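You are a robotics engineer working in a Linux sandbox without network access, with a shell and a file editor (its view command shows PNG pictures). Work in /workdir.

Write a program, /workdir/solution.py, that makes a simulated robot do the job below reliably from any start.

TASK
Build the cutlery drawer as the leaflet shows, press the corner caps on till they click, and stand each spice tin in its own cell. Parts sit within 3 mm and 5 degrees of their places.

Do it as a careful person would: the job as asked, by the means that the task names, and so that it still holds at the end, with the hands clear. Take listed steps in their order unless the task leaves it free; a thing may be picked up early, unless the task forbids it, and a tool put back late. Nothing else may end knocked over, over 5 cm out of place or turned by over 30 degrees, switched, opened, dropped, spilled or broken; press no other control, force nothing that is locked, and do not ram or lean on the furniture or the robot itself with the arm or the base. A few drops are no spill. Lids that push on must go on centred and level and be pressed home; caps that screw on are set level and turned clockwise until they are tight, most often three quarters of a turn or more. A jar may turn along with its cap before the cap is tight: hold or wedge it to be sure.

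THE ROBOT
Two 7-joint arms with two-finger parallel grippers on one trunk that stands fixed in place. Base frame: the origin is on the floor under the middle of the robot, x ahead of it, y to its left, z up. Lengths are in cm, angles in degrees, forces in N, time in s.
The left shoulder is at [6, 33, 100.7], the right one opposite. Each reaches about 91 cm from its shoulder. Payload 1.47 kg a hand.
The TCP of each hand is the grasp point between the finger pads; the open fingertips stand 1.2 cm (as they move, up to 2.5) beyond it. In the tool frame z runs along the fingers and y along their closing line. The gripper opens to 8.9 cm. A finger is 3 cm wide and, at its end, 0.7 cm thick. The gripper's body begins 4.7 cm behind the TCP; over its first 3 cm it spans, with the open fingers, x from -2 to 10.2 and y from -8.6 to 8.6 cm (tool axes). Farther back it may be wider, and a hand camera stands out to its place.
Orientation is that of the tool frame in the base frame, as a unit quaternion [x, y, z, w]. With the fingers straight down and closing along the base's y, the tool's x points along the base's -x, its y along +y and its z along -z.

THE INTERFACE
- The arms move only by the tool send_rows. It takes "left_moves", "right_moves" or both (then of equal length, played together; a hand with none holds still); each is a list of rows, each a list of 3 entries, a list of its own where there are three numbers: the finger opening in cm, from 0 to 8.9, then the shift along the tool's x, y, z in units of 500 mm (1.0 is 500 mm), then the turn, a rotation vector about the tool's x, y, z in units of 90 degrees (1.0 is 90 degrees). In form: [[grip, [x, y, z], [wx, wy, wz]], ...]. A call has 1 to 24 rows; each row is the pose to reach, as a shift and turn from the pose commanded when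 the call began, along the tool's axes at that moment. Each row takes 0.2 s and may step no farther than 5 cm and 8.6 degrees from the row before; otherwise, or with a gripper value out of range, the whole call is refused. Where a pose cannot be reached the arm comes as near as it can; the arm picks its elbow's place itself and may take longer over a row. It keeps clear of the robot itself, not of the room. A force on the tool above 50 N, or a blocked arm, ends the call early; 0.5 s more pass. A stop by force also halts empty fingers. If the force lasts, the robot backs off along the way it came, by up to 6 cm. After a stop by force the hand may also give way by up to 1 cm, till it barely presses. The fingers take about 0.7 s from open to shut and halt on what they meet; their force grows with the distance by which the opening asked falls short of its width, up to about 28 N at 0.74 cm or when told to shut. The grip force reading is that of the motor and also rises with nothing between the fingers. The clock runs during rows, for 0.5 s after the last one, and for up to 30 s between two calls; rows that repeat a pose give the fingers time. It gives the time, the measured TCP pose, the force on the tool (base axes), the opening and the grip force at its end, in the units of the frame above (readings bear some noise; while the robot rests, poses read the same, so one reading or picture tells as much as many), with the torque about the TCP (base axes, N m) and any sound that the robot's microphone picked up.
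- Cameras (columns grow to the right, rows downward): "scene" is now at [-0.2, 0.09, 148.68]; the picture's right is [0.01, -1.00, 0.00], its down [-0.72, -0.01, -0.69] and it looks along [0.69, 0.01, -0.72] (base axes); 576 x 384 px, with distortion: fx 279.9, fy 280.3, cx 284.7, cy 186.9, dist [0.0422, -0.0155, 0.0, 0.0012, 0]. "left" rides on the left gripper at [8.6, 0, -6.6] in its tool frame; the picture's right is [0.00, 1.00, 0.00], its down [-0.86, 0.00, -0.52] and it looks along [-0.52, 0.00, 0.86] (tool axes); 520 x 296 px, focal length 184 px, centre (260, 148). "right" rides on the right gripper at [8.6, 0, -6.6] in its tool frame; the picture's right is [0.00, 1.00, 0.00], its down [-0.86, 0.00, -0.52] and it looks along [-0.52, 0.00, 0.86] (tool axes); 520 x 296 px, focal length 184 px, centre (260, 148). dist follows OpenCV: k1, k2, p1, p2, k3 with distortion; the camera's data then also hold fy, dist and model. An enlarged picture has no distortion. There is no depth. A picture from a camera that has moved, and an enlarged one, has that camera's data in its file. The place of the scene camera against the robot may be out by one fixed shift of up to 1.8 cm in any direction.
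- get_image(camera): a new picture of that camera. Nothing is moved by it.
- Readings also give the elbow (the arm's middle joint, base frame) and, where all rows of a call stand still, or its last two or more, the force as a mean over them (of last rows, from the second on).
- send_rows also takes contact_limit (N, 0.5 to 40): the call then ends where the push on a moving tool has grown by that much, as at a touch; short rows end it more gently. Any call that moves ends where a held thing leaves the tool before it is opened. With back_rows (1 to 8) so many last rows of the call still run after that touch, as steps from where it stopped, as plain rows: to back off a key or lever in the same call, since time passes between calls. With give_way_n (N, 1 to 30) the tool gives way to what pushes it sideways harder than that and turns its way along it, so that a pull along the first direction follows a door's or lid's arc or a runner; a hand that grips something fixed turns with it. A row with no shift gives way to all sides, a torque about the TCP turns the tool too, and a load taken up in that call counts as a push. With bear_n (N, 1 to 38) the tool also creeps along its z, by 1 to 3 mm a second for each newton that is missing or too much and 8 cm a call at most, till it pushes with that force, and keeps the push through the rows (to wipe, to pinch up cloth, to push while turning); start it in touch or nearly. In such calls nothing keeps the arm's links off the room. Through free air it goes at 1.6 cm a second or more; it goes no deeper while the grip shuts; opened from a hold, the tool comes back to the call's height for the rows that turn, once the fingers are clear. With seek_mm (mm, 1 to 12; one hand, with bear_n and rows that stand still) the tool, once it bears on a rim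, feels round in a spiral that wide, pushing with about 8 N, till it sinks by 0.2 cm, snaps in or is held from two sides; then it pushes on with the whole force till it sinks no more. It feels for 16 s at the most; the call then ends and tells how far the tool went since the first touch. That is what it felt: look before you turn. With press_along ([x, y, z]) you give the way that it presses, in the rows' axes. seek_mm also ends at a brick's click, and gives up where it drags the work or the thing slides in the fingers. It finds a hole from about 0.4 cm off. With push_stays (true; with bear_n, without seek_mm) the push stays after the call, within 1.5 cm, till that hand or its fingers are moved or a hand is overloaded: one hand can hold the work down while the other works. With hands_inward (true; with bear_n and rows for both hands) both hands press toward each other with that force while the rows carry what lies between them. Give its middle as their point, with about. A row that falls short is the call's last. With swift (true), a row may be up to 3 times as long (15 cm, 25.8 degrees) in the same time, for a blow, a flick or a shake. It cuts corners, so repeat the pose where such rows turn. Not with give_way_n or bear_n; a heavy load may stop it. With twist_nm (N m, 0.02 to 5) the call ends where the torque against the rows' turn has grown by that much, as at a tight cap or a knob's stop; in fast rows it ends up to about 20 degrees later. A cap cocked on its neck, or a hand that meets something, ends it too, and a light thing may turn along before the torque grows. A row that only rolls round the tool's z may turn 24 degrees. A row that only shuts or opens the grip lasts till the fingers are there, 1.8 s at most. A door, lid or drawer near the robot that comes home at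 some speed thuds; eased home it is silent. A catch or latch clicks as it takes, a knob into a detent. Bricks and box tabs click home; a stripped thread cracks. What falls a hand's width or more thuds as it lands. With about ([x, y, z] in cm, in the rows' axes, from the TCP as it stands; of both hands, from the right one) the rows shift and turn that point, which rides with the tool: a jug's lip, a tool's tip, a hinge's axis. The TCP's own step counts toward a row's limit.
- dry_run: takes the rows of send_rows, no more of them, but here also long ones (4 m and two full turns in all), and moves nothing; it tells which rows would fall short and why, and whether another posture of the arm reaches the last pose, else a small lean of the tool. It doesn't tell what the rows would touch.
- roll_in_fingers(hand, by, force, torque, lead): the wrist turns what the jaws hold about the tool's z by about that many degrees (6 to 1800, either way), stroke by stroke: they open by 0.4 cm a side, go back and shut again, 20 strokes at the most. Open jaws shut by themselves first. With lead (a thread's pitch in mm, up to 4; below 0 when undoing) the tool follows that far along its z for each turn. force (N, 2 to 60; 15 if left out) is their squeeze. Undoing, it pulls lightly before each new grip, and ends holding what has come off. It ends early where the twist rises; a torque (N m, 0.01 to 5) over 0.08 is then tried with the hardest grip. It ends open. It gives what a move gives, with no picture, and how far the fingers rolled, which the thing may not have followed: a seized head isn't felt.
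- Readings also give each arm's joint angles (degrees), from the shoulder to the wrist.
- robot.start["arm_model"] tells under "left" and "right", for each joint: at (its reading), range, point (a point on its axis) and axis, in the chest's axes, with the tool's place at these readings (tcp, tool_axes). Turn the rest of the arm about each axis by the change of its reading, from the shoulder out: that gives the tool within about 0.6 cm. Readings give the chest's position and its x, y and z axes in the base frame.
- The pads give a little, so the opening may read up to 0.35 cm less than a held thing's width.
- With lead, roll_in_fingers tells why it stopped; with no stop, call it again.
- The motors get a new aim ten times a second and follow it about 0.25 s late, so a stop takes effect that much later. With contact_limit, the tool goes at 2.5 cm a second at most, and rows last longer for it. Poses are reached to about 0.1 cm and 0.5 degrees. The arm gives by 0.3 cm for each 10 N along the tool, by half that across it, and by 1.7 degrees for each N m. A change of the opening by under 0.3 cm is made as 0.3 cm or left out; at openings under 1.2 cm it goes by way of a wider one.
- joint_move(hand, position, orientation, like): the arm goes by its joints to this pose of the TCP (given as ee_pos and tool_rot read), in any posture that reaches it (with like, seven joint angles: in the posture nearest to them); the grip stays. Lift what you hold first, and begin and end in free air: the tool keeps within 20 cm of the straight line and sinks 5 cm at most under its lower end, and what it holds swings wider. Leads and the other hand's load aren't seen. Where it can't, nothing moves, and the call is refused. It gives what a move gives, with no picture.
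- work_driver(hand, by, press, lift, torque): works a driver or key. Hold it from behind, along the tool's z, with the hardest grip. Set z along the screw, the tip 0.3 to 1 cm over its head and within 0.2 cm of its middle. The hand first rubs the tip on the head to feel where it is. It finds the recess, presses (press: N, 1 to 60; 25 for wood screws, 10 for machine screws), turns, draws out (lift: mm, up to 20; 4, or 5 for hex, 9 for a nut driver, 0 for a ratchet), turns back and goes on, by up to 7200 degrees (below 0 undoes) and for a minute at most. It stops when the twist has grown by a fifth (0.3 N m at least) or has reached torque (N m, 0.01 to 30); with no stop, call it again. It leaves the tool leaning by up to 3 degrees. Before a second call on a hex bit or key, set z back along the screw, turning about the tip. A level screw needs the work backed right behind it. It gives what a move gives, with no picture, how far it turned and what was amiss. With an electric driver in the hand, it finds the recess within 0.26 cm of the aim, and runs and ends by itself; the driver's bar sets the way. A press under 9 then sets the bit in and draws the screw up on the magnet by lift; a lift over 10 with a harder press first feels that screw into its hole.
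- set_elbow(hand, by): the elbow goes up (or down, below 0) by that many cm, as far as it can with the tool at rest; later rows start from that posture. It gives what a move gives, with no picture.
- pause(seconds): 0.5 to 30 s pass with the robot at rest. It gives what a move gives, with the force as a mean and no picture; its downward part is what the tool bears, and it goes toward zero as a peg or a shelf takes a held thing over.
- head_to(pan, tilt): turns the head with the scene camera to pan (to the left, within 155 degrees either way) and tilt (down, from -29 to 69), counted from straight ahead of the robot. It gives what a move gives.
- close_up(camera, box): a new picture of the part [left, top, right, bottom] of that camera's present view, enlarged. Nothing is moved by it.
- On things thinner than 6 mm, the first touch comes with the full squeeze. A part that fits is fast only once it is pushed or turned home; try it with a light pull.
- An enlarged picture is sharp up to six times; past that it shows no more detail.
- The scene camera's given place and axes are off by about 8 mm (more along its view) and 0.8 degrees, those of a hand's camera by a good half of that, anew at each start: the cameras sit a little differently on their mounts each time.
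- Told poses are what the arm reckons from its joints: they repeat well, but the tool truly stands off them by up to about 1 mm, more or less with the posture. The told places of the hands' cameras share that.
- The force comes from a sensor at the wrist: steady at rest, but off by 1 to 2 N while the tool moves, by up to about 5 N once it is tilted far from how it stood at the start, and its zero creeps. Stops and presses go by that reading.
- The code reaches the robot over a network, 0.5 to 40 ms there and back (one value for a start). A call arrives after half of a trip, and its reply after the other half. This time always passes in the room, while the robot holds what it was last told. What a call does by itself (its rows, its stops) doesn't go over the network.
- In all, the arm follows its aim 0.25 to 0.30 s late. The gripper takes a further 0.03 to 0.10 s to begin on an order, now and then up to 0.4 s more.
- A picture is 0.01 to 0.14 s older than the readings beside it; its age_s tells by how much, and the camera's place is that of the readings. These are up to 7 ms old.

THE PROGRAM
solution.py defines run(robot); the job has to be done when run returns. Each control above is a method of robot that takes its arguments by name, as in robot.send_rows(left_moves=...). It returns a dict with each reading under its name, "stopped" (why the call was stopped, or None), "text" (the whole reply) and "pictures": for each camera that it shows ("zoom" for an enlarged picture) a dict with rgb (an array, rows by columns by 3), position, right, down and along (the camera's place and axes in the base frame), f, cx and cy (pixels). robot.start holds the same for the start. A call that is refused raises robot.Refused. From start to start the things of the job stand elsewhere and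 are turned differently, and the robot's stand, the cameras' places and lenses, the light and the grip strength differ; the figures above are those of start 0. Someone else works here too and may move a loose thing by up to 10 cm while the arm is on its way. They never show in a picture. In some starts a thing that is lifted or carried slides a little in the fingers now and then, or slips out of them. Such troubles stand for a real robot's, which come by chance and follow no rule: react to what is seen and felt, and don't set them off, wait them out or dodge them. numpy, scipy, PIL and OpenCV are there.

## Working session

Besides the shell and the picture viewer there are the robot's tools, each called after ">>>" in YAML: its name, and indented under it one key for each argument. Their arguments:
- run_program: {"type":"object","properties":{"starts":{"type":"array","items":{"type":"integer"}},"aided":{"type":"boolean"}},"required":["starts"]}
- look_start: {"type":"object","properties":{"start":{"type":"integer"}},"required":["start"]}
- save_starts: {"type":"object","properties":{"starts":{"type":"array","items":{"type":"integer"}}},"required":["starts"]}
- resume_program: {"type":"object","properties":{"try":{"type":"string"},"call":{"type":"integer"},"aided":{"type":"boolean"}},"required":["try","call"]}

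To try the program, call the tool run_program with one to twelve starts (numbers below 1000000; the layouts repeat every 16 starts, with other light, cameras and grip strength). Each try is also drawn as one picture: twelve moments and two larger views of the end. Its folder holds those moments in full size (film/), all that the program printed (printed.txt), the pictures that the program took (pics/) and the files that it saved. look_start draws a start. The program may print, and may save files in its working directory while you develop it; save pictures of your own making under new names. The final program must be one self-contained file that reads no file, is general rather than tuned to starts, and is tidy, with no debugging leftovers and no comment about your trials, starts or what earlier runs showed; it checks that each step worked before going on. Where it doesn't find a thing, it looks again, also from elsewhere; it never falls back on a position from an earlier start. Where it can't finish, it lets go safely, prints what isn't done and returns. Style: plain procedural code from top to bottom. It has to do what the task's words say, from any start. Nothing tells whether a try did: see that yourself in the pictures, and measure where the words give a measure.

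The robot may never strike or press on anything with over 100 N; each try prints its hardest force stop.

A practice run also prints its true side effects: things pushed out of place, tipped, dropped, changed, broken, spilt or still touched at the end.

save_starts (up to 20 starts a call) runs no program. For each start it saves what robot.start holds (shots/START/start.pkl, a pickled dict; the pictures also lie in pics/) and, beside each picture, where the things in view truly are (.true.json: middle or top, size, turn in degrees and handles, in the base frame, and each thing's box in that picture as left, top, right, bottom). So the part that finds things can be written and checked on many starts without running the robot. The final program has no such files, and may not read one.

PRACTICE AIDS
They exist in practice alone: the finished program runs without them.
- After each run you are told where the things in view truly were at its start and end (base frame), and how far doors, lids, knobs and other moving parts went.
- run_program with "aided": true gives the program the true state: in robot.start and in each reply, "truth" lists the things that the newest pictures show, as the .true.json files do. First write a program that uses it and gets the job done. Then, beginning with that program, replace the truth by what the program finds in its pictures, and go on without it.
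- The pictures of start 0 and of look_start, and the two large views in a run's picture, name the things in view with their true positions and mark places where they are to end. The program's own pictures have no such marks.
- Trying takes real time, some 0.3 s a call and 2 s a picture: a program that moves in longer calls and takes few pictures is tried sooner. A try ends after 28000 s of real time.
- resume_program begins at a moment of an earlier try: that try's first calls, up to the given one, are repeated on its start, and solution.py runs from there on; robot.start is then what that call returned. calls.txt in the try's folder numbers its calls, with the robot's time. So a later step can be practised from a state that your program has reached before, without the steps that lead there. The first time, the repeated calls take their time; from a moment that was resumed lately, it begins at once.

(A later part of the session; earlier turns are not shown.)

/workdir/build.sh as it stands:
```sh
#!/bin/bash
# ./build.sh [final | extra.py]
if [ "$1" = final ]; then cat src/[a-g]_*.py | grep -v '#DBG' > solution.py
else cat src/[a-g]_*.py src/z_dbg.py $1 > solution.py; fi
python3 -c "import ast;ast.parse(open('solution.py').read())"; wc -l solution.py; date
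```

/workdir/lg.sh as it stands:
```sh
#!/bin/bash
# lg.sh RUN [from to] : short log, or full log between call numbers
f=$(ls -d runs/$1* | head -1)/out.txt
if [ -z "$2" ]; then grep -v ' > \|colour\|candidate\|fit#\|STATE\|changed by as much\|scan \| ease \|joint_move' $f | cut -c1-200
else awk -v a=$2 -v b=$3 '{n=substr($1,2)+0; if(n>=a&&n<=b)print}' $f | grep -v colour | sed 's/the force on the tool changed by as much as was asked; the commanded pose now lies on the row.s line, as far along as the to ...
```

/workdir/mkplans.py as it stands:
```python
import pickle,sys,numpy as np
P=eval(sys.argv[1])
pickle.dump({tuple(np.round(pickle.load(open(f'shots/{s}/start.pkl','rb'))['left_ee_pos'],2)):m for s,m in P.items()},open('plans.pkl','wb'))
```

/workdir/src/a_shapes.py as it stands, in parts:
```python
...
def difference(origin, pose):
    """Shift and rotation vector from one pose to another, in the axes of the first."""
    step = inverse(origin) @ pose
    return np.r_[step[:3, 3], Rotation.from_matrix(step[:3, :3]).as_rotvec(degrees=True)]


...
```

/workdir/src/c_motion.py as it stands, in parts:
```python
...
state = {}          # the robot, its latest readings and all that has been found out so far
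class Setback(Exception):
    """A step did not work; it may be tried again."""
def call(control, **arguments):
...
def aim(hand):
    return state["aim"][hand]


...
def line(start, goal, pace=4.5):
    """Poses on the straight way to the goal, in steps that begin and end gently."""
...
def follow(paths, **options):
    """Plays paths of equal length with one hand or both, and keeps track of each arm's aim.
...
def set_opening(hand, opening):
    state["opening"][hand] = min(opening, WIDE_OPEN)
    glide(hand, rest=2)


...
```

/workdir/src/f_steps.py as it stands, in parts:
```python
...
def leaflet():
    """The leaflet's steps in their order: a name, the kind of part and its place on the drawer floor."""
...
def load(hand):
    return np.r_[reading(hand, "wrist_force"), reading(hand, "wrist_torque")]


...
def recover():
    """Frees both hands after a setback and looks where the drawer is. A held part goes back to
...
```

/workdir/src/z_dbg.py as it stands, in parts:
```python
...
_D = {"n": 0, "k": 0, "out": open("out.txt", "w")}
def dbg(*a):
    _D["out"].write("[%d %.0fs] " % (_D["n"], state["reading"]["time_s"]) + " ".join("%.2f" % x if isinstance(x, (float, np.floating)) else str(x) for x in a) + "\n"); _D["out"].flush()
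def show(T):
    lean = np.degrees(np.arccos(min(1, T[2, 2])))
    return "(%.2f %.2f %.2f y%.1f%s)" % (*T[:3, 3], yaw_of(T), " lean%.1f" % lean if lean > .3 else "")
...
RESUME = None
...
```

```bash
cd /workdir; ./lg.sh 025_start0 | grep -v "press \|set_down\|picked\|lined up" | cut -c1-170 | head -120
```

```text
[6 15s] floor 0.79 (69.05 -2.08 73.87 y-0.8 lean0.4) 1.00
[21 38s] calibrate left [-0.67 -0.07 -0.18 -0.4  -0.3   0.24 68.85 -1.26 73.99 -1.02] 0.11 7
[36 64s] calibrate right [-0.01 -0.   -0.79  0.27 -0.1   0.3  68.66 -1.26 73.98 -1.09] 0.10 7
[123 140s] plan post (70.66 38.58 73.98 y5.9) 6.68 left [-0.34  0.    5.85] [ 5.94 20.    0.  ] [-81.31  20.     0.  ] False
[136 166s] plan post (63.87 -1.19 75.59 y-81.3) 0.55 right [ 0.42 -0.    5.89] [98.69 25.   -0.  ] [ 8.69 25.   -0.  ] True
[146 187s] hold post 0.00 0.98
[160 205s] locate back right post [ 0.04 -0.01 -0.02 -0.01  0.02  0.1 ] 1.00
[167 211s] plan post (59.23 36.02 73.98 y23.1) 2.04 left [0.   0.42 5.89] [-66.85  25.     0.  ] [ 8.64 25.   -0.  ] True
[178 231s] hold post -0.06 1.00
[193 249s] locate front right post [-0.03 -0.08 -0.   -0.02  0.    0.27] 1.00
[200 255s] plan post (63.81 38.90 73.98 y2.3) 1.53 left [-0.09  0.    5.61] [2.34 5.   0.  ] [ 8.6  5.  -0. ] True
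[210 271s] hold post 0.04 0.94
[224 288s] locate front left post [ 0.02 -0.01 -0.02 -0.01  0.01 -0.09] 1.00
[229 293s] plan post (91.04 38.20 73.99 y35.5) 11.34 left [-0.77  0.    5.75] [35.46 50.    0.  ] [-81.33  50.     0.  ] True
[238 309s] hold post 0.01 0.99
[252 326s] locate back left post [ 0.05  0.03 -0.05  0.02  0.02  0.13] 1.00
[252 326s] plan long wall (69.63 24.21 74.39 y-0.0) 8.70 left [-0.59  0.    5.79] [-0.01 36.    0.03] [-81.13  36.     0.  ] True
[264 344s] hold long wall 0.19 1.00
[289 372s] locate back wall [ 0.03 -0.07  0.09  0.01 -0.01  0.05] 0.80
[289 372s] plan long wall (69.63 20.23 74.39 y-0.0) 0.10 left [-0.59  0.    5.79] [-0.09 36.    0.26] [-81.28  36.     0.  ] True
[300 390s] hold long wall -0.11 0.77
[325 417s] locate front wall [ 0.07 -0.01  0.14  0.   -0.09 -0.07] 0.82
[325 417s] plan short wall (69.61 32.22 74.39 y-0.0) 5.81 left [-0.59  0.    5.79] [ 0.02 36.   -0.08] [ 8.68 36.    0.  ] True
[337 436s] hold short wall 0.10 1.00
[364 470s] locate right wall [ 0.02 -0.03  0.01  0.   -0.01  0.08] 0.89
[364 470s] plan short wall (69.61 28.23 74.39 y0.0) 0.34 left [-0.59  0.    5.79] [-0.01 36.    0.05] [ 8.8 36.  -0. ] True
[375 486s] hold short wall 0.19 0.92
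[402 519s] locate left wall [ 0.09  0.01 -0.   -0.    0.    0.14] 0.85
[408 528s] plan cap (62.83 46.70 73.99 y53.5) 16.18 left [-0.34  0.    3.14] [53.49 20.    0.  ] [-21.18  20.     0.  ] False
[422 557s] plan cap (64.04 -1.25 75.59 y-21.2) 5.58 right [0.  0.3 3.5] [68.82 30.    0.  ] [ 8.82 30.    0.  ] True
[434 579s] hold cap 0.02 1.00
[445 591s]    ! send_rows ['heard: snap']
[450 597s] locate back right cap [-0.02 -0.    0.1   0.   -0.    0.07] 1.00
[455 602s] plan cap (73.09 47.23 73.99 y24.2) 1.71 left [-0.34  0.    3.14] [24.17 20.   -0.  ] [-81.24  20.    -0.  ] True
[466 621s] hold cap 0.07 1.00
[477 633s]    ! send_rows ['heard: snap']
[482 638s] locate front right cap [-0.   -0.02  0.08 -0.    0.    0.26] 1.00
[485 643s] plan cap (56.05 45.71 73.99 y69.6) 2.65 left [-0.09  0.    2.9 ] [69.56  5.    0.  ] [-81.25   5.     0.  ] True
[495 662s] hold cap 0.10 0.94
[505 673s]    ! send_rows ['heard: snap']
[510 678s] locate front left cap [ 0.02 -0.04 -0.   -0.   -0.    0.3 ] 1.00
[513 683s] plan cap (83.00 40.93 73.99 y0.6) 2.40 left [-0.5  0.   3.2] [ 0.61 30.   -0.  ] [ 8.89 30.   -0.  ] True
[522 697s] hold cap 0.04 1.00
[533 709s]    ! send_rows ['heard: snap']
[538 715s] locate back left cap [-0.01  0.01  0.1  -0.   -0.   -0.12] 1.00
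[538 715s] plan rail (69.42 -22.21 74.38 y0.0) 7.70 right [-0.59  0.    5.79] [-0.04 36.    0.15] [98.55 36.   -0.  ] True
[550 735s] hold rail 0.14 0.82
[576 764s] locate cross rail [ 0.04  0.02  0.   -0.    0.01  0.2 ] 0.94
[576 764s] plan divider (69.38 -26.20 74.38 y-0.0) 6.12 right [1.61 0.   5.79] [-0.04 36.    0.01] [ 8.77 36.   -0.  ] True
[588 784s] hold divider -0.24 1.00
[624 843s] locate left divider [-0.03 -0.08 -0.01  0.01  0.   -0.05] 1.00
[624 843s] plan divider (69.37 -34.19 74.38 y0.0) 6.12 right [1.61 0.   5.79] [-0.   36.    0.11] [ 8.61 36.    0.  ] True
[637 862s] hold divider -0.27 1.00
[665 894s] locate middle divider [ 0.06  0.01 -0.   -0.    0.    0.01] 1.00
[665 894s] plan divider (69.37 -30.20 74.38 y0.0) 3.30 right [1.61 0.   5.79] [ 0.   36.    0.03] [ 8.74 36.    0.  ] True
[676 910s] hold divider -0.06 1.00
[704 942s] locate right divider [ 0.03 -0.06 -0.    0.01  0.    0.1 ] 1.00
[711 947s] plan paprika (74.21 -44.83 73.97 y-4.1) 3.39 right [-0.77  0.    8.96] [-4.09 50.   -0.  ] [38.78 50.    0.  ] True
[721 965s] hold paprika 0.19 1.00
[738 987s] locate paprika tin [ 0.02  0.03 -0.07 -0.    0.   -2.92] 1.00
[742 992s] plan turmeric (63.57 -47.95 73.97 y4.1) 3.44 right [-0.2   0.74  8.96] [-70.86  50.     0.  ] [38.8 50.   0. ] True
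[752 1010s] hold turmeric 0.13 0.92
[769 1032s] locate turmeric tin [-0.01 -0.08 -0.09  0.   -0.    0.4 ] 1.00
[772 1037s] plan basil (82.78 -45.63 73.97 y-4.6) 3.39 right [-0.77  0.    8.96] [-4.58 50.    0.  ] [38.73 50.    0.  ] True
[781 1053s] hold basil 0.21 0.96
[799 1075s] locate basil tin [ 0.04 -0.04 -0.06  0.    0.   -1.37] 1.00
[802 1079s] plan pepper (56.95 -44.30 73.97 y2.7) 4.58 right [-0.3  -0.3   9.06] [47.74 25.    0.  ] [-21.26  25.    -0.  ] True
[807 1089s] SETBACK pepper tin the pepper is not where it was
[822 1113s] STRAY#142 rough pepper [ 58.44 -51.11  77.97] up [-0.01  0.01  1.  ] yaw -164 m 1.71 share 0.37 [1.71 1.71 1.71] None
[834 1129s] STRAY#143 close pepper [ 58.44 -51.11  77.91] up [-0.01 -0.    1.  ] yaw 106 m 1.32 share 0.28 [1.32 1.32 1.32] None
[834 1129s] plan pepper (58.44 -51.11 73.98 y-55.6) 4.27 right [-0.   -0.71  9.02] [34.37 45.   -0.  ] [-21.28  45.    -0.  ] True
[844 1151s] SLID pepper 0.35 1.00
[861 1172s] locate pepper tin [ 0.    0.   -0.05  0.    0.   -1.8 ] 1.00
[861 1172s] square back right 13.86 right [ 8.8 30.   0. ]
[864 1175s] locate back right cap [0.02 0.02 0.1  0.   0.   0.39] 1.00
[864 1175s] square front right 0.13 left [-81.19  20.    -0.  ]
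[868 1183s] locate front right cap [ 0.04 -0.03  0.03 -0.    0.    2.46] 1.00
[876 1193s] locate front right cap [ 0.04 -0.03  0.04 -0.    0.   -0.07] 1.00
[876 1193s] square front left 0.13 right [ 8.67 20.   -0.  ]
[880 1202s] locate front left cap [-0.09  0.02  0.05  0.   -0.    1.24] 1.00
[880 1202s] square back left 12.30 left [-81.22  55.     0.  ]
[884 1211s] locate back left cap [-0.02  0.07  0.02 -0.   -0.    1.75] 0.96
```

View /workdir/runs/025_start0/film.png

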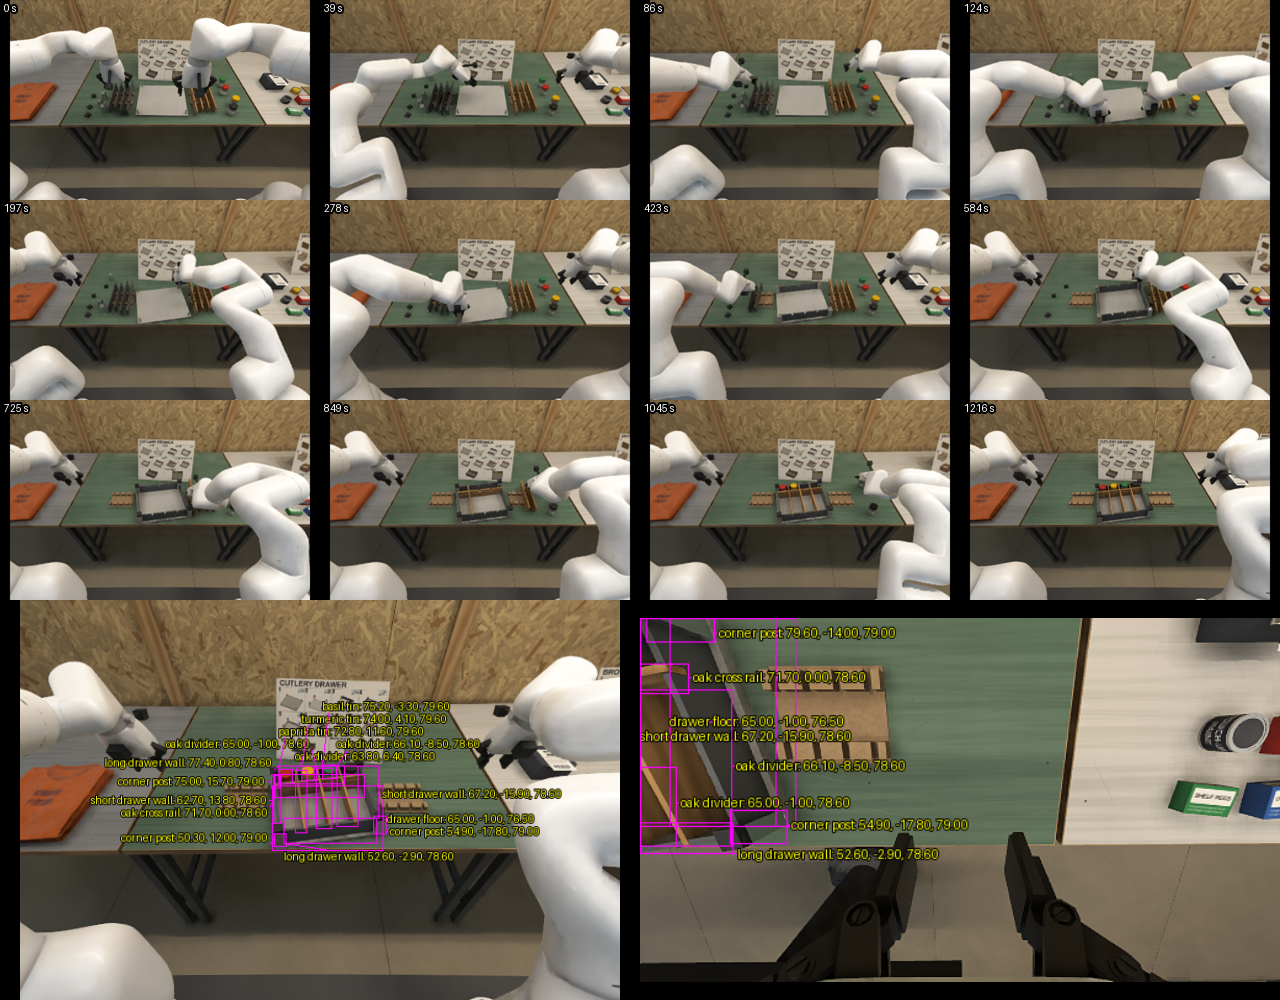

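```bash
cd /workdir && cat > x.py <<'E'

_move = move
_DROP = {"at": None}
def print(*a, **k):
    if k: return __import__("builtins").print(*a, **k)
def move(hand, *goals, **options):
    way = options.get("by_way_of")
    if way and goals and _DROP["at"] is not None:
        path = list(way) + line(way[-1], goals[-1], 3.5)
        k = int(_DROP["at"] * len(path)); _DROP["at"] = None
        b = max(0, k - 18)
        if b: follow({hand: path[:b]})
        w = state["held"][hand]["width"]; path = path + path[-1:] * 6
        rows = []
        for i in range(b, k + 4):
            s = difference(aim(hand), path[i]); rows.append([0 if i < k else min(8.9, w + 0.8), list(s[:3] / 50), list(s[3:] / 90)])
        call("send_rows", **{hand + "_moves": rows}); state["aim"][hand] = path[k + 3]
        dbg("INJECT", state["held"][hand]["kind"], show(path[k + 1] @ state["held"][hand]["pose"]))
        set_opening(hand, 0)
        raise Setback("the held thing left the tool")
    return _move(hand, *goals, **options)
_line_up = line_up
_NEXT = {"at": None}
def line_up(*a):
    _DROP["at"], _NEXT["at"] = _NEXT["at"], None
    return _line_up(*a)
_achieve = achieve
_FAILED = []
_find_stray = find_stray
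class Lost(Exception): pass
def find_stray(*a, **k):
    try: return _find_stray(*a, **k)
    except Setback as e:
        if "not found" in str(e): raise Lost(str(e))
        raise
def achieve(name, action, *arguments):
    kind = arguments[1] if len(arguments) > 1 else None
    if _FAILED and kind and ("post" in _FAILED or any("wall" in f for f in _FAILED)) and kind.split()[-1] != _FAILED[-1].split()[-1]: return False
    _NEXT["at"] = _MODE.get(name)
    n0 = _D["n"]
    try: ok = _achieve(name, action, *arguments)
    except Exception as e:
        dbg("CRASH", traceback.format_exc()[-900:] if not isinstance(e, Lost) else "lost"); ok = False
    if not ok:
        _FAILED.append(kind or "post"); state["last seen"], state["blocked"] = None, []
        try: recover()
        except Exception: return False
    if name in _MODE or not ok: dbg("RESULT", name, "ok" if ok else "FAILED", n0, _D["n"] - n0)
    return True
_MODE = {}
_dbg_resume = dbg_resume
def dbg_resume(steps):
    if RESUME: return _dbg_resume(steps)
    key = tuple(np.round(state["reading"]["left_ee_pos"], 2))
    plan_ = pickle.load(open("/workdir/plans.pkl", "rb")); mode = plan_[min(plan_, key=lambda k: np.abs(np.subtract(k, key)).sum())]
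    rng = np.random.default_rng(int(abs(sum(key)) * 100) + SEED)
    out = steps[:3]
    for m, (name, kind, place) in zip(mode.replace(" ", ""), leaflet()):
        if m != "-": out.append((name, fit_part, name, kind, place))
        if m == "d": _MODE[name] = rng.uniform(0, 0.9)
    return out
SEED = 1
E
python3 mkplans.py "{1:'dddd',3:'dddd',4:'bbbb dd'}"; ./build.sh x.py
cat > rs.sh <<'E'
#!/bin/bash
# rs.sh RUN : results of all starts;  rs.sh RUN_startN a b : recovery log
if [ -z "$2" ]; then for d in runs/$1*; do echo "== $d $(tail -1 $d/out.txt | cut -d' ' -f1,2)"; grep -h "RESULT\|CRASH\|Error" $d/out.txt | cut -c1-120; done
else ./lg.sh $1 $2 $3 | grep -v ' > \|candidate\|fit#\|STATE\|TOUCH\|scan \| ease \|press \|lined up' | cut -c1-190; fi
E
chmod +x rs.sh; sed -i 's#f=$(ls -d runs/$1\* | head -1)/out.txt#f=runs/$1/out.txt#' lg.sh
```

```text
1917 solution.py
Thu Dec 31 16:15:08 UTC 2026
```

>>> run_program:
  starts: [1,3,4]
  aided: true

```text
start 1: the program ran to its end; ended at 808 s after 551 calls; force stops 0; side effects: none; picture: runs/026_start1/film.png
truly, at the start (base frame, cm): drawer floor middle [69.3, -1.0, 76.5], turned -80.0 degrees; corner post middle [52.4, 39.1, 77.4], turned -96.0 degrees; corner post middle [53.0, 32.1, 77.4], turned -124.0 degrees; corner post middle [63.3, 37.8, 77.4], turned -122.0 degrees; corner post middle [69.6, 38.6, 77.4], turned -68.0 degrees; long drawer wall middle [69.5, 20.2, 77.4], turned 0.0 degrees; short drawer wall middle [69.5, 28.2, 77.4], turned 0.0 degrees; long drawer wall middle [69.5, 24.2, 77.4], turned 0.0 degrees; short drawer wall middle [70.1, 32.2, 77.4], turned -1.0 degrees; oak cross rail middle [69.5, -22.2, 77.4], turned 0.0 degrees; oak divider middle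 [69.5, -26.2, 77.4], turned 0.0 degrees; oak divider middle [69.5, -30.2, 77.4], turned 0.0 degrees; oak divider middle [69.7, -34.2, 77.4], turned -1.0 degrees; paprika tin middle [74.5, -46.9, 78.0], turned -68.0 degrees; turmeric tin middle [57.6, -41.7, 78.0], turned -65.0 degrees; basil tin middle [87.1, -31.1, 78.0], turned -79.0 degrees
truly, at the end (base frame, cm): drawer floor middle [64.9, -1.0, 76.5], turned -81.0 degrees; corner post middle [74.9, 15.8, 79.0], turned -171.0 degrees; corner post middle [50.1, 11.9, 79.0], turned -81.0 degrees; corner post middle [79.6, -13.8, 79.0], turned 99.0 degrees; corner post middle [55.0, -17.7, 79.0], turned 9.0 degrees; long drawer wall middle [69.5, 20.2, 77.4], turned 0.0 degrees; short drawer wall middle [69.5, 28.2, 77.4], turned 0.0 degrees; long drawer wall middle [69.5, 24.3, 77.4], turned 0.0 degrees; short drawer wall middle [69.9, 32.2, 77.4], turned 0.0 degrees; oak cross rail middle [69.5, -22.2, 77.4], turned 0.0 degrees; oak divider middle [69.5, -26.2, 77.4], turned 0.0 degrees; oak divider middle [69.5, -30.2, 77.4], turned 0.0 degrees; oak divider middle [69.7, -34.2, 77.4], turned -1.0 degrees; paprika tin middle [74.5, -46.9, 78.0], turned -68.0 degrees; turmeric tin middle [57.6, -41.7, 78.0], turned -65.0 degrees; basil tin middle [87.1, -31.1, 78.0], turned -79.0 degrees

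start 3: the program ran to its end; ended at 849 s after 569 calls; force stops 0; side effects: none; picture: runs/026_start3/film.png
truly, at the start (base frame, cm): drawer floor middle [65.8, -1.4, 76.5], turned -87.0 degrees; corner post middle [53.5, 31.8, 77.4], turned -58.0 degrees; corner post middle [65.6, 38.0, 77.4], turned -78.0 degrees; corner post middle [76.9, 36.6, 77.4], turned -112.0 degrees; corner post middle [84.7, 38.4, 77.4], turned -114.0 degrees; long drawer wall middle [69.5, 20.2, 77.4], turned 0.0 degrees; short drawer wall middle [69.5, 28.2, 77.4], turned 0.0 degrees; long drawer wall middle [69.5, 24.2, 77.4], turned 0.0 degrees; short drawer wall middle [69.5, 32.2, 77.4], turned 0.0 degrees; oak cross rail middle [69.5, -22.2, 77.4], turned 0.0 degrees; oak divider middle [69.5, -26.2, 77.4], turned 0.0 degrees; oak divider middle [69.5, -30.2, 77.4], turned 0.0 degrees; oak divider middle [69.5, -34.2, 77.4], turned 0.0 degrees; paprika tin middle [71.5, -44.0, 78.0], turned -89.0 degrees; turmeric tin middle [56.0, -42.8, 78.0], turned -114.0 degrees; basil tin middle [78.5, -40.3, 78.0], turned -109.0 degrees
truly, at the end (base frame, cm): drawer floor middle [64.8, -1.1, 76.5], turned -81.0 degrees; corner post middle [50.2, 11.9, 79.0], turned -81.0 degrees; corner post middle [54.7, -17.8, 79.0], turned 9.0 degrees; corner post middle [79.4, -14.0, 79.0], turned 99.0 degrees; corner post middle [74.9, 15.7, 79.0], turned -171.0 degrees; long drawer wall middle [69.5, 20.0, 77.4], turned 0.0 degrees; short drawer wall middle [69.6, 28.1, 77.4], turned 0.0 degrees; long drawer wall middle [69.5, 24.4, 77.4], turned 0.0 degrees; short drawer wall middle [69.5, 32.2, 77.4], turned 0.0 degrees; oak cross rail middle [69.5, -22.2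, 77.4], turned 0.0 degrees; oak divider middle [69.5, -26.2, 77.4], turned 0.0 degrees; oak divider middle [69.5, -30.2, 77.4], turned 0.0 degrees; oak divider middle [69.5, -34.2, 77.4], turned 0.0 degrees; paprika tin middle [71.5, -44.0, 78.0], turned -89.0 degrees; turmeric tin middle [56.0, -42.8, 78.0], turned -114.0 degrees; basil tin middle [78.5, -40.3, 78.0], turned -109.0 degrees

start 4: the program ran to its end; ended at 521 s after 397 calls; force stops 0; side effects: none; picture: runs/026_start4/film.png
truly, at the start (base frame, cm): drawer floor middle [66.4, -0.8, 76.5], turned -84.0 degrees; corner post middle [53.7, 30.9, 77.4], turned -54.0 degrees; corner post middle [54.0, 36.7, 77.4], turned -86.0 degrees; corner post middle [72.3, 37.5, 77.4], turned -93.0 degrees; corner post middle [92.4, 29.8, 77.4], turned -123.0 degrees; long drawer wall middle [69.5, 20.2, 77.4], turned 0.0 degrees; short drawer wall middle [69.5, 28.2, 77.4], turned 0.0 degrees; long drawer wall middle [69.5, 24.2, 77.4], turned 0.0 degrees; short drawer wall middle [69.5, 32.2, 77.4], turned 0.0 degrees; oak cross rail middle [69.5, -22.2, 77.4], turned 0.0 degrees; oak divider middle [69.5, -26.2, 77.4], turned 0.0 degrees; oak divider middle [69.5, -30.2, 77.4], turned 0.0 degrees; oak divider middle [69.5, -34.2, 77.4], turned 0.0 degrees; paprika tin middle [74.3, -41.2, 78.0], turned -88.0 degrees; turmeric tin middle [58.4, -41.7, 78.0], turned -107.0 degrees; basil tin middle [90.7, -39.8, 78.0], turned -99.0 degrees
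truly, at the end (base frame, cm): drawer floor middle [64.9, -1.0, 76.5], turned -81.0 degrees; corner post middle [54.9, -17.8, 79.0], turned 9.0 degrees; corner post middle [50.2, 11.8, 79.0], turned -81.0 degrees; corner post middle [79.6, -13.9, 79.0], turned 99.0 degrees; corner post middle [74.9, 15.8, 79.0], turned -170.0 degrees; long drawer wall middle [77.3, 0.9, 78.6], turned -81.0 degrees; short drawer wall middle [69.5, 28.2, 77.4], turned 0.0 degrees; long drawer wall middle [52.6, -3.0, 78.6], turned -81.0 degrees; short drawer wall middle [69.5, 32.2, 77.4], turned 0.0 degrees; oak cross rail middle [69.5, -22.2, 77.4], turned 0.0 degrees; oak divider middle [69.5, -26.2, 77.4], turned 0.0 degrees; oak divider middle [69.5, -30.2, 77.4], turned 0.0 degrees; oak divider middle [69.5, -34.2, 77.4], turned 0.0 degrees; paprika tin middle [74.3, -41.2, 78.0], turned -88.0 degrees; turmeric tin middle [58.4, -41.7, 78.0], turned -107.0 degrees; basil tin middle [90.7, -39.8, 78.0], turned -99.0 degrees
```

```bash
cd /workdir; ./rs.sh 026; ./rs.sh 026_start1 120 600 | grep -v "picked\|set_down\|hold post\|rough"; ./rs.sh 026_start4 230 600 | head -20
```

```text
== runs/026_start1 [551 808s]
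[195 252s] RESULT back right post ok 115 80
[355 501s] RESULT front right post ok 195 160
[485 711s] RESULT front left post ok 355 130
[546 799s] RESULT back left post ok 485 61
== runs/026_start3 [569 849s]
[199 257s] RESULT back right post ok 120 79
[292 400s] RESULT front right post ok 199 93
[408 592s] RESULT front left post ok 292 116
[567 845s] RESULT back left post ok 408 159
== runs/026_start4 [397 521s]
[327 425s] RESULT back wall ok 260 67
[395 516s] RESULT front wall ok 327 68
[124 142s] plan post (63.18 37.83 73.95 y-32.4) 6.55 left [-0. -0.34 5.85] [57.59 20. 0. ] [-80.85 20. 0. ] False
[138 171s] plan post (63.82 -1.12 75.67 y-170.9) 0.41 right [ 0.42 -0. 5.89] [ 9.15 25. 0. ] [ 9.15 25. 0. ] True
[147 189s] INJECT post (76.27 -9.24 80.47 y-170.9)
[148 191s] SETBACK back right post the held thing left the tool
[149 192s] DROPPED [76.27 -9.22 83.58]
[172 221s] STRAY#41 close post [74.09 -7.75 78.75] up [-0. 0. 1.] yaw -169 m 1.39 share 0.28 [3.91 3.42 1.43] (array([-0.11, 0.05, -0.25]), 0)
[172 221s] plan post (74.09 -7.75 75.66 y-169.0) 0.41 right [ 0.42 -0. 5.89] [11.02 25. -0. ] [ 9.17 25. -0. ] True
[195 252s] locate back right post [-0.03 0. 0.03 -0. -0.02 0.14] 1.00
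[195 252s] RESULT back right post ok 115 80
[202 258s] plan post (69.49 38.56 73.95 y22.1) 0.54 left [0. 0.42 5.89] [-67.9 25. -0. ] [ 9.14 25. 0. ] True
[210 272s] INJECT post (67.97 32.19 84.84 y31.9)
[211 273s] SETBACK front right post the held thing left the tool
[211 273s] DROPPED [66.68 27.07 87.9 ]
[235 303s] STRAY#53 close post [80.92 35.32 75.31] up [0.01 1. 0.01] yaw 113 m 1.86 share 0.32 [2.84 2.61 0.85] (array([-0.38, -0.08, 0.01]), 90)
[235 303s] MOVE post 0 0 30.80 left w 2.57 [82.64 36.05 77.43] [22.86 15. -0. ] -> [64.36 8.21 76.83] up [-0. 1. -0.] [-80.87 15. -0. ]
[259 345s] STRAY#54 close post [64.68 5.11 76.86] up [-0.07 1. -0. ] yaw 10 m 1.58 share 0.24 [ 2.47 2.12 -0.09] (array([-0.22, 0.31, -0.04]), 90)
[259 345s] MOVE post 0 0 13.28 right w 2.57 [64.95 3.56 78.9 ] [100.02 45. 0. ] -> [64.85 5.15 75.55] up [ 0. -0. 1.] [-80.87 -45. -0. ]
[266 368s] ! send_rows ['right hand out of reach, approached as far as the arm can: row 18 (row 18: the arm is stretched; short by 0.2 cm and 7.0 degrees)']
[266 368s] SETBACK front right post the right arm was stopped: out of reach
[271 376s] ! send_rows ['right hand out of reach, approached as far as the arm can: row 2 (row 2: the arm is stretched; short by 0.7 cm and 0.0 degrees)']
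[272 377s] ! send_rows ['right hand out of reach, approached as far as the arm can: row 1 (row 1: the arm is stretched; short by 0.5 cm and 0.0 degrees)']
[272 377s] SETBACK front right post the right arm was stopped: out of reach
[274 379s] ! send_rows ['right hand out of reach, approached as far as the arm can: row 2 (row 2: the arm is stretched; short by 1.1 cm and 0.0 degrees)']
[275 380s] ! send_rows ['right hand out of reach, approached as far as the arm can: row 1 (row 1: the arm is stretched; short by 3.0 cm and 0.0 degrees)']
[275 380s] SETBACK front right post the right arm was stopped: out of reach
[277 382s] ! send_rows ['right hand out of reach, approached as far as the arm can: row 2 (row 2: the arm is stretched; short by 1.0 cm and 0.0 degrees)']
[278 382s] ! send_rows ['right hand out of reach, approached as far as the arm can: row 1 (row 1: the arm is stretched; short by 1.7 cm and 0.0 degrees)']
[278 382s] SETBACK front right post the right arm was stopped: out of reach
[280 384s] ! send_rows ['right hand out of reach, approached as far as the arm can: row 2 (row 2: the arm is stretched; short by 0.7 cm and 0.0 degrees)']
[292 406s] joint_move left [-30.4, 1.3, 22.4, 109.4, 1.0, 59.3, -8.5]
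[306 423s] STRAY#57 close post [62.74 3.44 76.87] up [ 0.06 1. -0. ] yaw -95 m 2.01 share 0.31 [3.72 3.14 0.5 ] (array([ 0.24, -0.06, -0.03]), 90)
[306 423s] MOVE post 0 0 13.06 left w 2.57 [61.18 3.57 79. ] [-4.7 45. -0. ] -> [64.82 5.17 75.65] up [0. 0. 1.] [-140.78 -45. -0. ]
[331 467s] STRAY#58 close post [64.89 5.17 78.63] up [-0. 0. 1.] yaw 129 m 1.48 share 0.29 [4.13 3.37 1.03] (array([-0.11, -0.03, -0.37]), 0)
[331 467s] plan post (64.89 5.17 75.65 y128.9) 0.13 left [ 0.34 -0. 5.85] [-51.12 20. -0. ] [-80.78 20. -0. ] True
[355 501s] locate front right post [ 0.05 -0.05 0.01 0.03 0.04 0.21] 1.00
[355 501s] RESULT front right post ok 195 160
[360 506s] plan post (52.98 32.12 73.95 y-34.0) 2.11 left [0. 0. 5.49] [-34.04 0. -0. ] [ 9.22 -0. -0. ] True
[363 512s] joint_move left [-15.8, 1.4, 7.7, 109.2, 1.5, 59.5, -8.7]
[371 524s] ! send_rows ['heard: thud']
[371 524s] INJECT post (56.08 25.99 84.75 y-23.2)
[372 525s] SETBACK front left post the held thing left the tool
[372 525s] DROPPED [58.13 20.96 87.8 ]
[396 555s] STRAY#68 close post [53.47 23.25 75.34] up [-1. 0.07 0.01] yaw -4 m 1.90 share 0.30 [2.31 1.97 0.36] (array([-0.03, 0.35, 0.04]), 90)
[396 555s] MOVE post 0 0 38.12 left w 6.92 [52.11 22.87 76.83] [ 0.77 60. 0. ] -> [62.82 3.24 76.85] up [ 0. -1. -0.] [-110.83 -30. 0. ]
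[401 572s] ! send_rows ['left hand out of reach, approached as far as the arm can: row 18 (row 18: joint 6 at its end (1 is at the shoulder); short by 0.6 cm and 4.0 degrees)']
[401 572s] SETBACK front left post the left arm was stopped: out of reach
[405 579s] ! send_rows ['left hand out of reach, approached as far as the arm can: row 3 (row 3: joint 6 at its end (1 is at the shoulder); short by 1.3 cm and 0.0 degrees)']
[407 580s] ! send_rows ['left hand out of reach, approached as far as the arm can: row 1 (row 1: joint 6 at its end (1 is at the shoulder); short by 0.7 cm and 0.0 degrees)']
[409 588s] joint_move left [-9.7, 1.3, 1.5, 109.4, 1.5, 59.4, -8.7]
[431 615s] STRAY#71 close post [57.22 9.33 76.84] up [-1. -0. -0.01] yaw 33 m 1.75 share 0.27 [2.78 2.49 0.59] (array([ 0.32, 0.13, -0.06]), 90)
[431 615s] MOVE post 0 0 12.54 right w 2.57 [55.69 8.98 78.9 ] [12.8 45. -0. ] -> [59.92 4.37 75.55] up [0. 0. 1.] [-80.84 -45. -0. ]
[458 668s] joint_move left [-14.8, 1.5, 6.7, 109.1, 1.3, 59.7, -8.6]
[461 671s] STRAY#72 close post [59.94 4.24 78.68] up [ 0. -0.01 1. ] yaw 99 m 1.11 share 0.23 [3.49 2.86 0.79] (array([-0.06, 0.04, -0.32]), 0)
[461 671s] plan post (59.94 4.24 75.55 y98.8) 0.14 right [-0.34 0. 5.85] [98.81 20. -0. ] [ 9.16 20. 0. ] True
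[485 711s] locate front left post [-0.01 0.02 0.01 -0. -0.03 -0.04] 1.00
[485 711s] RESULT front left post ok 355 130
[490 718s] plan post (52.25 39.12 73.96 y-5.9) 1.67 left [-0. -0.34 5.85] [84.08 20. 0. ] [ 9.25 20. 0. ] True
[498 732s] INJECT post (54.14 37.95 82.34 y-9.0)
[499 734s] SETBACK back left post the held thing left the tool
[499 734s] DROPPED [58.88 33.57 87.97]
[523 764s] STRAY#82 close post [52.37 39.07 77.09] up [-0.01 -0. 1. ] yaw -6 m 1.66 share 0.33 [4.13 3.39 1.55] (array([-0.13, 0.07, -0.31]), 0)
[523 764s] plan post (52.37 39.07 74.06 y-5.6) 1.65 left [-0. -0.34 5.85] [84.39 20. 0. ] [ 9.14 20. -0. ] True
[546 799s] locate back left post [ 0.02 0.03 0.04 0.01 -0. -0.12] 1.00
[546 799s] RESULT back left post ok 485 61
[549 806s] joint_move left [-17.9, 1.5, 9.8, 109.2, 1.4, 59.6, -8.9]
[233 298s] locate front left post [-0.03 -0.03 0.05 0.01 0.01 -0.14] 1.00
[237 303s] plan post (92.30 29.84 73.97 y-33.2) 9.44 left [-0.82 0. 5.65] [-33.2 55. 0. ] [-80.81 55. 0. ] True
[243 313s] picked post 2.6 27.6
[246 318s] hold post 0.13 0.96
[256 331s] set_down 0.04 [-1.6 -0.7 -1. ]
[260 335s] locate back left post [-0. 0.07 -0.06 -0.01 0.02 -0.39] 1.00
[260 335s] plan long wall (69.42 20.21 74.39 y-0.0) 8.06 left [-0.59 0. 5.79] [-0.04 36. 0.12] [-80.96 36. -0. ] True
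[268 346s] picked long wall 0.81 27.9
[270 348s] INJECT long wall (69.23 19.32 85.46 y-3.7)
[271 350s] SETBACK back wall the held thing left the tool
[271 350s] DROPPED [68.88 15.8 89.17]
[283 364s] STRAY#64 rough long wall [69.77 20.25 77.46] up [ 0. -0. 1.] yaw 0 m 1.85 share 0.31 [1.86 1.86 1.75] (array([-0.03, 0.05, 0.06]), 0)
[291 380s] STRAY#65 close long wall [69.75 20.2 77.53] up [-0.01 -0.01 1. ] yaw -0 m 1.81 share 0.32 [1.87 1.87 1.83] (array([-0.05, 0. , 0.13]), 0)
[291 380s] plan long wall (69.75 20.20 74.39 y-0.1) 8.19 left [-0.59 0. 5.79] [-0.12 36. -0. ] [-80.95 36. -0. ] True
[298 390s] picked long wall 0.81 28.0
[302 397s] hold long wall 0.17 0.79
[321 420s] set_down 0.02 [-0.8 -0.5 -1.1]
[327 425s] locate back wall [ 0.07 0.09 -0.06 -0.01 0.05 -0.27] 0.85
[327 425s] RESULT back wall ok 260 67
[327 425s] plan long wall (69.42 24.20 74.39 y-0.0) 3.12 left [-0.59 0. 5.79] [-0.03 36. 0.02] [-80.91 36. -0. ] True
```

```bash
cd /workdir; ./lg.sh 026_start1 259 282 | cut -c1-200; ./lg.sh 026_start1 396 409 | cut -c1-200
```

```text
[259 345s] STRAY#54 close post [64.68 5.11 76.86] up [-0.07 1. -0. ] yaw 10 m 1.58 share 0.24 [ 2.47 2.12 -0.09] (array([-0.22, 0.31, -0.04]), 90)
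[259 345s] MOVE post 0 0 13.28 right w 2.57 [64.95 3.56 78.9 ] [100.02 45. 0. ] -> [64.85 5.15 75.55] up [ 0. -0. 1.] [-80.87 -45. -0. ]
[260 351s] > left 12 [60.09 45.92 99.09] [ 0. 15.06 -0.11] e [ 0.09 -0.08 -0.01] [ 0. 0.06 -0.11] 8.84 [0.0, -0.1, 0.3] [0.0, 0.01, -0.01] [-81 15 72 111 -14 50 -4]
[261 356s] > right 22 [64.83 3.66 85. ] [100.37 45.16 -0.34] e [-0.17 0.06 0.1 ] [ 0.36 0.16 -0.34] 4.52 [0.7, 0.0, 0.3] [-0.03, 0.01, 0.01] [ -2 53 34 78 24 50 -97]
[262 360s] > right 5 [64.84 3.59 78.94] [100.37 45.16 -0.34] e [-0.16 -0.01 0.04] [ 0.36 0.16 -0.34] 4.52 [0.8, -0.2, 0.2] [0.0, 0.01, 0.04] [ -2 59 34 78 23 45 -100]
[263 360s] > right 2 [64.96 3.59 78.94] [100.37 45.24 -0.26] e [-0.14 -0.01 0.04] [ 0.36 0.24 -0.26] 4.52 [0.7, -0.2, 0.1] [0.01, 0.01, 0.03] [ -2 59 34 77 23 46 -100]
[264 362s] > right 2 [64.98 3.59 78.92] [100.1 45.25 0.17] e [-0.12 -0.01 0.02] [0.09 0.25 0.17] 2.60 [0.8, -0.3, 0.2] [0.0, 0.01, 0.03] [ -2 59 34 77 23 46 -100]
[264 362s] picked post 2.6 27.8
[265 363s] > right 4 [65.01 3.56 81.91] [100.1 45.25 0.17] e [-0.09 -0.04 0.01] [0.09 0.25 0.17] 2.60 [0.9, 0.1, -0.2] [-0.03, 0.03, 0.03] [ -2 56 34 77 23 48 -98]
[266 368s] ! send_rows ['right hand out of reach, approached as far as the arm can: row 18 (row 18: the arm is stretched; short by 0.2 cm and 7.0 degrees)']
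[266 368s] > right 24 [64.96 3.26 85.22] [-4.48 -7. -0.04] e [0. 0. 0.] [0. 0. 0.] 2.60 [0.6, 0.1, -0.4] [-0.03, 0.08, -0.01] [ 32 72 -10 21 14 93 33]
[266 368s] SETBACK front right post the right arm was stopped: out of reach
[267 369s] > left 1 [60.09 45.96 99.09] [ 0. 15.06 -0.11] e [ 0.09 -0.04 -0.01] [ 0. 0.06 -0.11] 8.84 [0.0, 0.0, 0.3] [-0.01, 0.0, -0.01] [-81 15 72 111 -14 50 -4]
[268 372s] ! send_rows ["stopped in row 11 (right hand): TOUCH"]
[268 372s] > right 24 [65.08 3.32 81.3 ] [-4.37 -6.89 -0.03] e [0.11 0.05 0. ] [0.11 0.11 0.01] 2.60 [0.9, 0.3, 0.2] [-0.07, 0.09, -0.01] [32 68 -7 36 10 83 32]
[269 373s] > right 2 [64.97 3.31 81.31] [-4.37 -6.89 -0.03] e [-0. 0.04 0.01] [0.11 0.11 0.01] 3.52 [0.7, 0.1, 0.1] [-0.02, 0.11, -0.01] [33 67 -7 37 10 82 32]
[270 375s] > right 8 [64.93 3.19 85.79] [-4.36 -6.77 -0.03] e [-0.07 -0.11 -0.01] [0.12 0.24 0.02] 3.52 [0.7, 0.2, 0.3] [-0.04, 0.1, -0.01] [31 73 -6 18 10 94 34]
[271 376s] ! send_rows ['right hand out of reach, approached as far as the arm can: row 2 (row 2: the arm is stretched; short by 0.7 cm and 0.0 degrees)']
[271 376s] > right 6 [64.86 3.23 87.13] [-4.36 -6.66 0.21] e [0. 0. 0.] [0. 0. 0.] 3.52 [0.8, 0.0, 0.1] [-0.01, 0.13, -0.03] [31 69 -2 24 6 92 34]
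[272 377s] ! send_rows ['right hand out of reach, approached as far as the arm can: row 1 (row 1: the arm is stretched; short by 0.5 cm and 0.0 degrees)']
[272 377s] > right 3 [64.76 3.18 87.89] [-4.48 -6.55 0.32] e [0. 0. 0.] [0. 0. 0.] 3.52 [0.8, 0.2, 0.0] [-0.04, 0.13, 0.0] [30 69 -2 23 6 93 34]
[272 377s] SETBACK front right post the right arm was stopped: out of reach
[273 378s] > left 1 [60.1 46.04 99.1 ] [ 0. 15.06 -0.11] e [0.1 0.04 0. ] [ 0. 0.06 -0.11] 8.84 [0.2, -0.2, 0.3] [0.03, 0.02, 0.0] [-81 15 71 111 -14 50 -4]
[274 379s] ! send_rows ['right hand out of reach, approached as far as the arm can: row 2 (row 2: the arm is stretched; short by 1.1 cm and 0.0 degrees)']
[274 379s] > right 5 [64.67 3.14 88.68] [-4.48 -6.44 0.44] e [0. 0. 0.] [0. 0. 0.] 3.52 [0.7, 0.2, -0.1] [-0.04, 0.1, -0.01] [30 69 -1 21 5 95 34]
[275 380s] ! send_rows ['right hand out of reach, approached as far as the arm can: row 1 (row 1: the arm is stretched; short by 3.0 cm and 0.0 degrees)']
[275 380s] > right 12 [64.58 3.02 89.6 ] [-4.48 -6.44 0.44] e [0. 0. 0.] [0. 0. 0.] 8.88 [0.6, 0.0, 0.0] [0.0, 0.09, -0.02] [30 66 2 25 3 94 35]
[275 380s] SETBACK front right post the right arm was stopped: out of reach
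[276 381s] > left 1 [60.1 46.04 99.1 ] [ 0. 15.06 -0.11] e [0.1 0.04 0. ] [ 0. 0.06 -0.11] 8.84 [0.2, -0.1, 0.4] [-0.01, 0.03, -0.01] [-81 15 71 111 -14 50 -4]
[277 382s] ! send_rows ['right hand out of reach, approached as far as the arm can: row 2 (row 2: the arm is stretched; short by 1.0 cm and 0.0 degrees)']
[277 382s] > right 4 [64.49 2.92 90.08] [-4.48 -6.33 0.56] e [0. 0. 0.] [0. 0. 0.] 8.84 [0.8, -0.1, -0.1] [0.01, 0.13, -0.02] [30 69 2 18 2 97 35]
[278 382s] ! send_rows ['right hand out of reach, approached as far as the arm can: row 1 (row 1: the arm is stretched; short by 1.7 cm and 0.0 degrees)']
[278 382s] > right 12 [64.32 2.87 90.85] [-4.48 -6.44 0.44] e [0. 0. 0.] [0. 0. 0.] 8.84 [0.4, 0.0, 0.0] [-0.02, 0.07, -0.02] [30 68 2 20 2 97 35]
[278 382s] SETBACK front right post the right arm was stopped: out of reach
[279 383s] > left 1 [60.1 46.04 99.1 ] [ 0. 15.06 -0.11] e [0.1 0.04 0. ] [ 0. 0.06 -0.11] 8.84 [0.1, 0.0, 0.3] [-0.01, 0.01, -0.01] [-81 15 71 111 -14 50 -4]
[280 384s] ! send_rows ['right hand out of reach, approached as far as the arm can: row 2 (row 2: the arm is stretched; short by 0.7 cm and 0.0 degrees)']
[280 384s] > right 3 [64.26 2.86 91.53] [-4.48 -6.22 0.56] e [0. 0. 0.] [0. 0. 0.] 8.88 [0.5, 0.1, -0.2] [-0.02, 0.07, -0.02] [30 65 2 23 2 96 35]
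[281 387s] > right 12 [59.89 -1.6 95.89] [ 8.81 30.85 0.3 ] e [-0.01 0. -0.01] [-0.32 -0.15 0.3 ] 8.84 [0.8, 0.0, 0.1] [0.0, 0.12, -0.05] [ 32 14 0 112 -25 28 43]
[282 387s] fit#55 drawer (64.79 -0.91 74.05 y9.2) d [-0.02 0.02 -0.01 -0. 0. 0.09] 1.00 []
[282 387s] STATE saved front right post
[396 555s] STRAY#68 close post [53.47 23.25 75.34] up [-1. 0.07 0.01] yaw -4 m 1.90 share 0.30 [2.31 1.97 0.36] (array([-0.03, 0.35, 0.04]), 90)
[396 555s] MOVE post 0 0 38.12 left w 6.92 [52.11 22.87 76.83] [ 0.77 60. 0. ] -> [62.82 3.24 76.85] up [ 0. -1. -0.] [-110.83 -30. 0. ]
[397 561s] > left 13 [52.09 22.92 82.79] [ 0.79 59.84 -0.17] e [-0.01 0.02 -0.01] [ 0.02 -0.16 -0.17] 8.88 [0.5, -1.0, 0.2] [0.08, 0.07, 0.1] [-95 -57 116 159 -3 -57 60]
[398 564s] > left 5 [52.13 22.9 76.79] [ 0.79 60. -0.18] e [ 0.03 0. -0.01] [ 0.02 0. -0.18] 8.88 [0.3, -1.0, 0.4] [0.07, 0.08, 0.1] [-101 -69 126 154 6 -62 64]
[399 566s] > left 2 [52.12 22.91 76.8 ] [ 0.79 60. -0.18] e [0.02 0.01 0. ] [ 0.02 0. -0.18] 6.88 [0.2, -0.8, 0.4] [0.05, 0.06, 0.09] [-101 -69 126 154 6 -62 64]
[399 566s] picked post 6.88 27.9
[400 567s] > left 4 [52.15 22.87 79.84] [ 0.79 60. -0.18] e [ 0.05 -0.03 0.04] [ 0.02 0. -0.18] 6.88 [0.5, -1.0, -0.2] [0.06, 0.08, 0.09] [-98 -63 121 157 1 -60 62]
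[401 572s] ! send_rows ['left hand out of reach, approached as far as the arm can: row 18 (row 18: joint 6 at its end (1 is at the shoulder); short by 0.6 cm and 4.0 degrees)']
[401 572s] > left 24 [56.96 9.15 84.24] [-77.41 -2.9 0.32] e [0. 0. 0.] [0. 0. 0.] 6.88 [0.0, -0.1, -0.4] [-0.01, 0.0, 0.01] [-146 -78 120 23 -125 -91 116]
[401 572s] SETBACK front left post the left arm was stopped: out of reach
[402 574s] ! send_rows ["stopped in row 13 (left hand): TOUCH"]
[402 574s] > left 22 [56.94 9.13 79.29] [-77.41 -2.9 0.32] e [-0.04 -0.04 -0. ] [0. 0. 0.] 6.88 [-0.2, 0.2, 0.4] [-0.01, 0.01, -0.02] [-139 -78 116 39 -120 -84 109]
[403 576s] > left 2 [56.95 9.13 79.29] [-77.41 -2.9 0.32] e [-0.03 -0.04 -0. ] [0. 0. 0.] 7.80 [-0.1, -0.1, 0.0] [-0.01, -0.02, -0.01] [-139 -78 116 39 -120 -84 109]
[404 578s] > left 8 [56.92 9.17 83.77] [-77.41 -2.9 0.32] e [-0.08 -0.03 -0.03] [0. 0. 0.] 7.80 [0.2, -0.1, -0.2] [0.0, 0.02, 0.0] [-142 -77 113 33 -119 -90 111]
[405 579s] ! send_rows ['left hand out of reach, approached as far as the arm can: row 3 (row 3: joint 6 at its end (1 is at the shoulder); short by 1.3 cm and 0.0 degrees)']
[405 579s] > left 7 [56.88 9.2 86.12] [-77.34 -2.72 0.46] e [0. 0. 0.] [0. 0. 0.] 7.80 [0.0, -0.2, -0.2] [0.01, 0.0, -0.02] [-144 -77 110 26 -116 -94 114]
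[406 580s] > right 1 [ 59.89 -46. 99.12] [ 0.12 15.06 -0.36] e [-0.11 0. 0.02] [ 0.12 0.06 -0.36] 8.88 [0.7, 0.2, -0.3] [-0.03, 0.11, -0.06] [ 2 5 -17 112 7 49 -19]
[407 580s] ! send_rows ['left hand out of reach, approached as far as the arm can: row 1 (row 1: joint 6 at its end (1 is at the shoulder); short by 0.7 cm and 0.0 degrees)']
[407 580s] > left 3 [56.84 9.31 87.06] [-77.34 -2.58 1.02] e [0. 0. 0.] [0. 0. 0.] 7.80 [-0.3, 0.0, -0.2] [-0.01, -0.06, -0.02] [-142 -75 108 32 -116 -94 111]
[408 584s] > left 12 [ 57.9 38.14 102.05] [ 0.23 9.98 -0.13] e [-0.1 0.14 -0.05] [ 0.23 -0.02 -0.13] 7.80 [0.2, 0.2, 0.0] [-0.04, 0.03, -0.02] [-153 -54 97 65 -119 -92 142]
[409 588s] joint_move left [-9.7, 1.3, 1.5, 109.4, 1.5, 59.4, -8.7]
```

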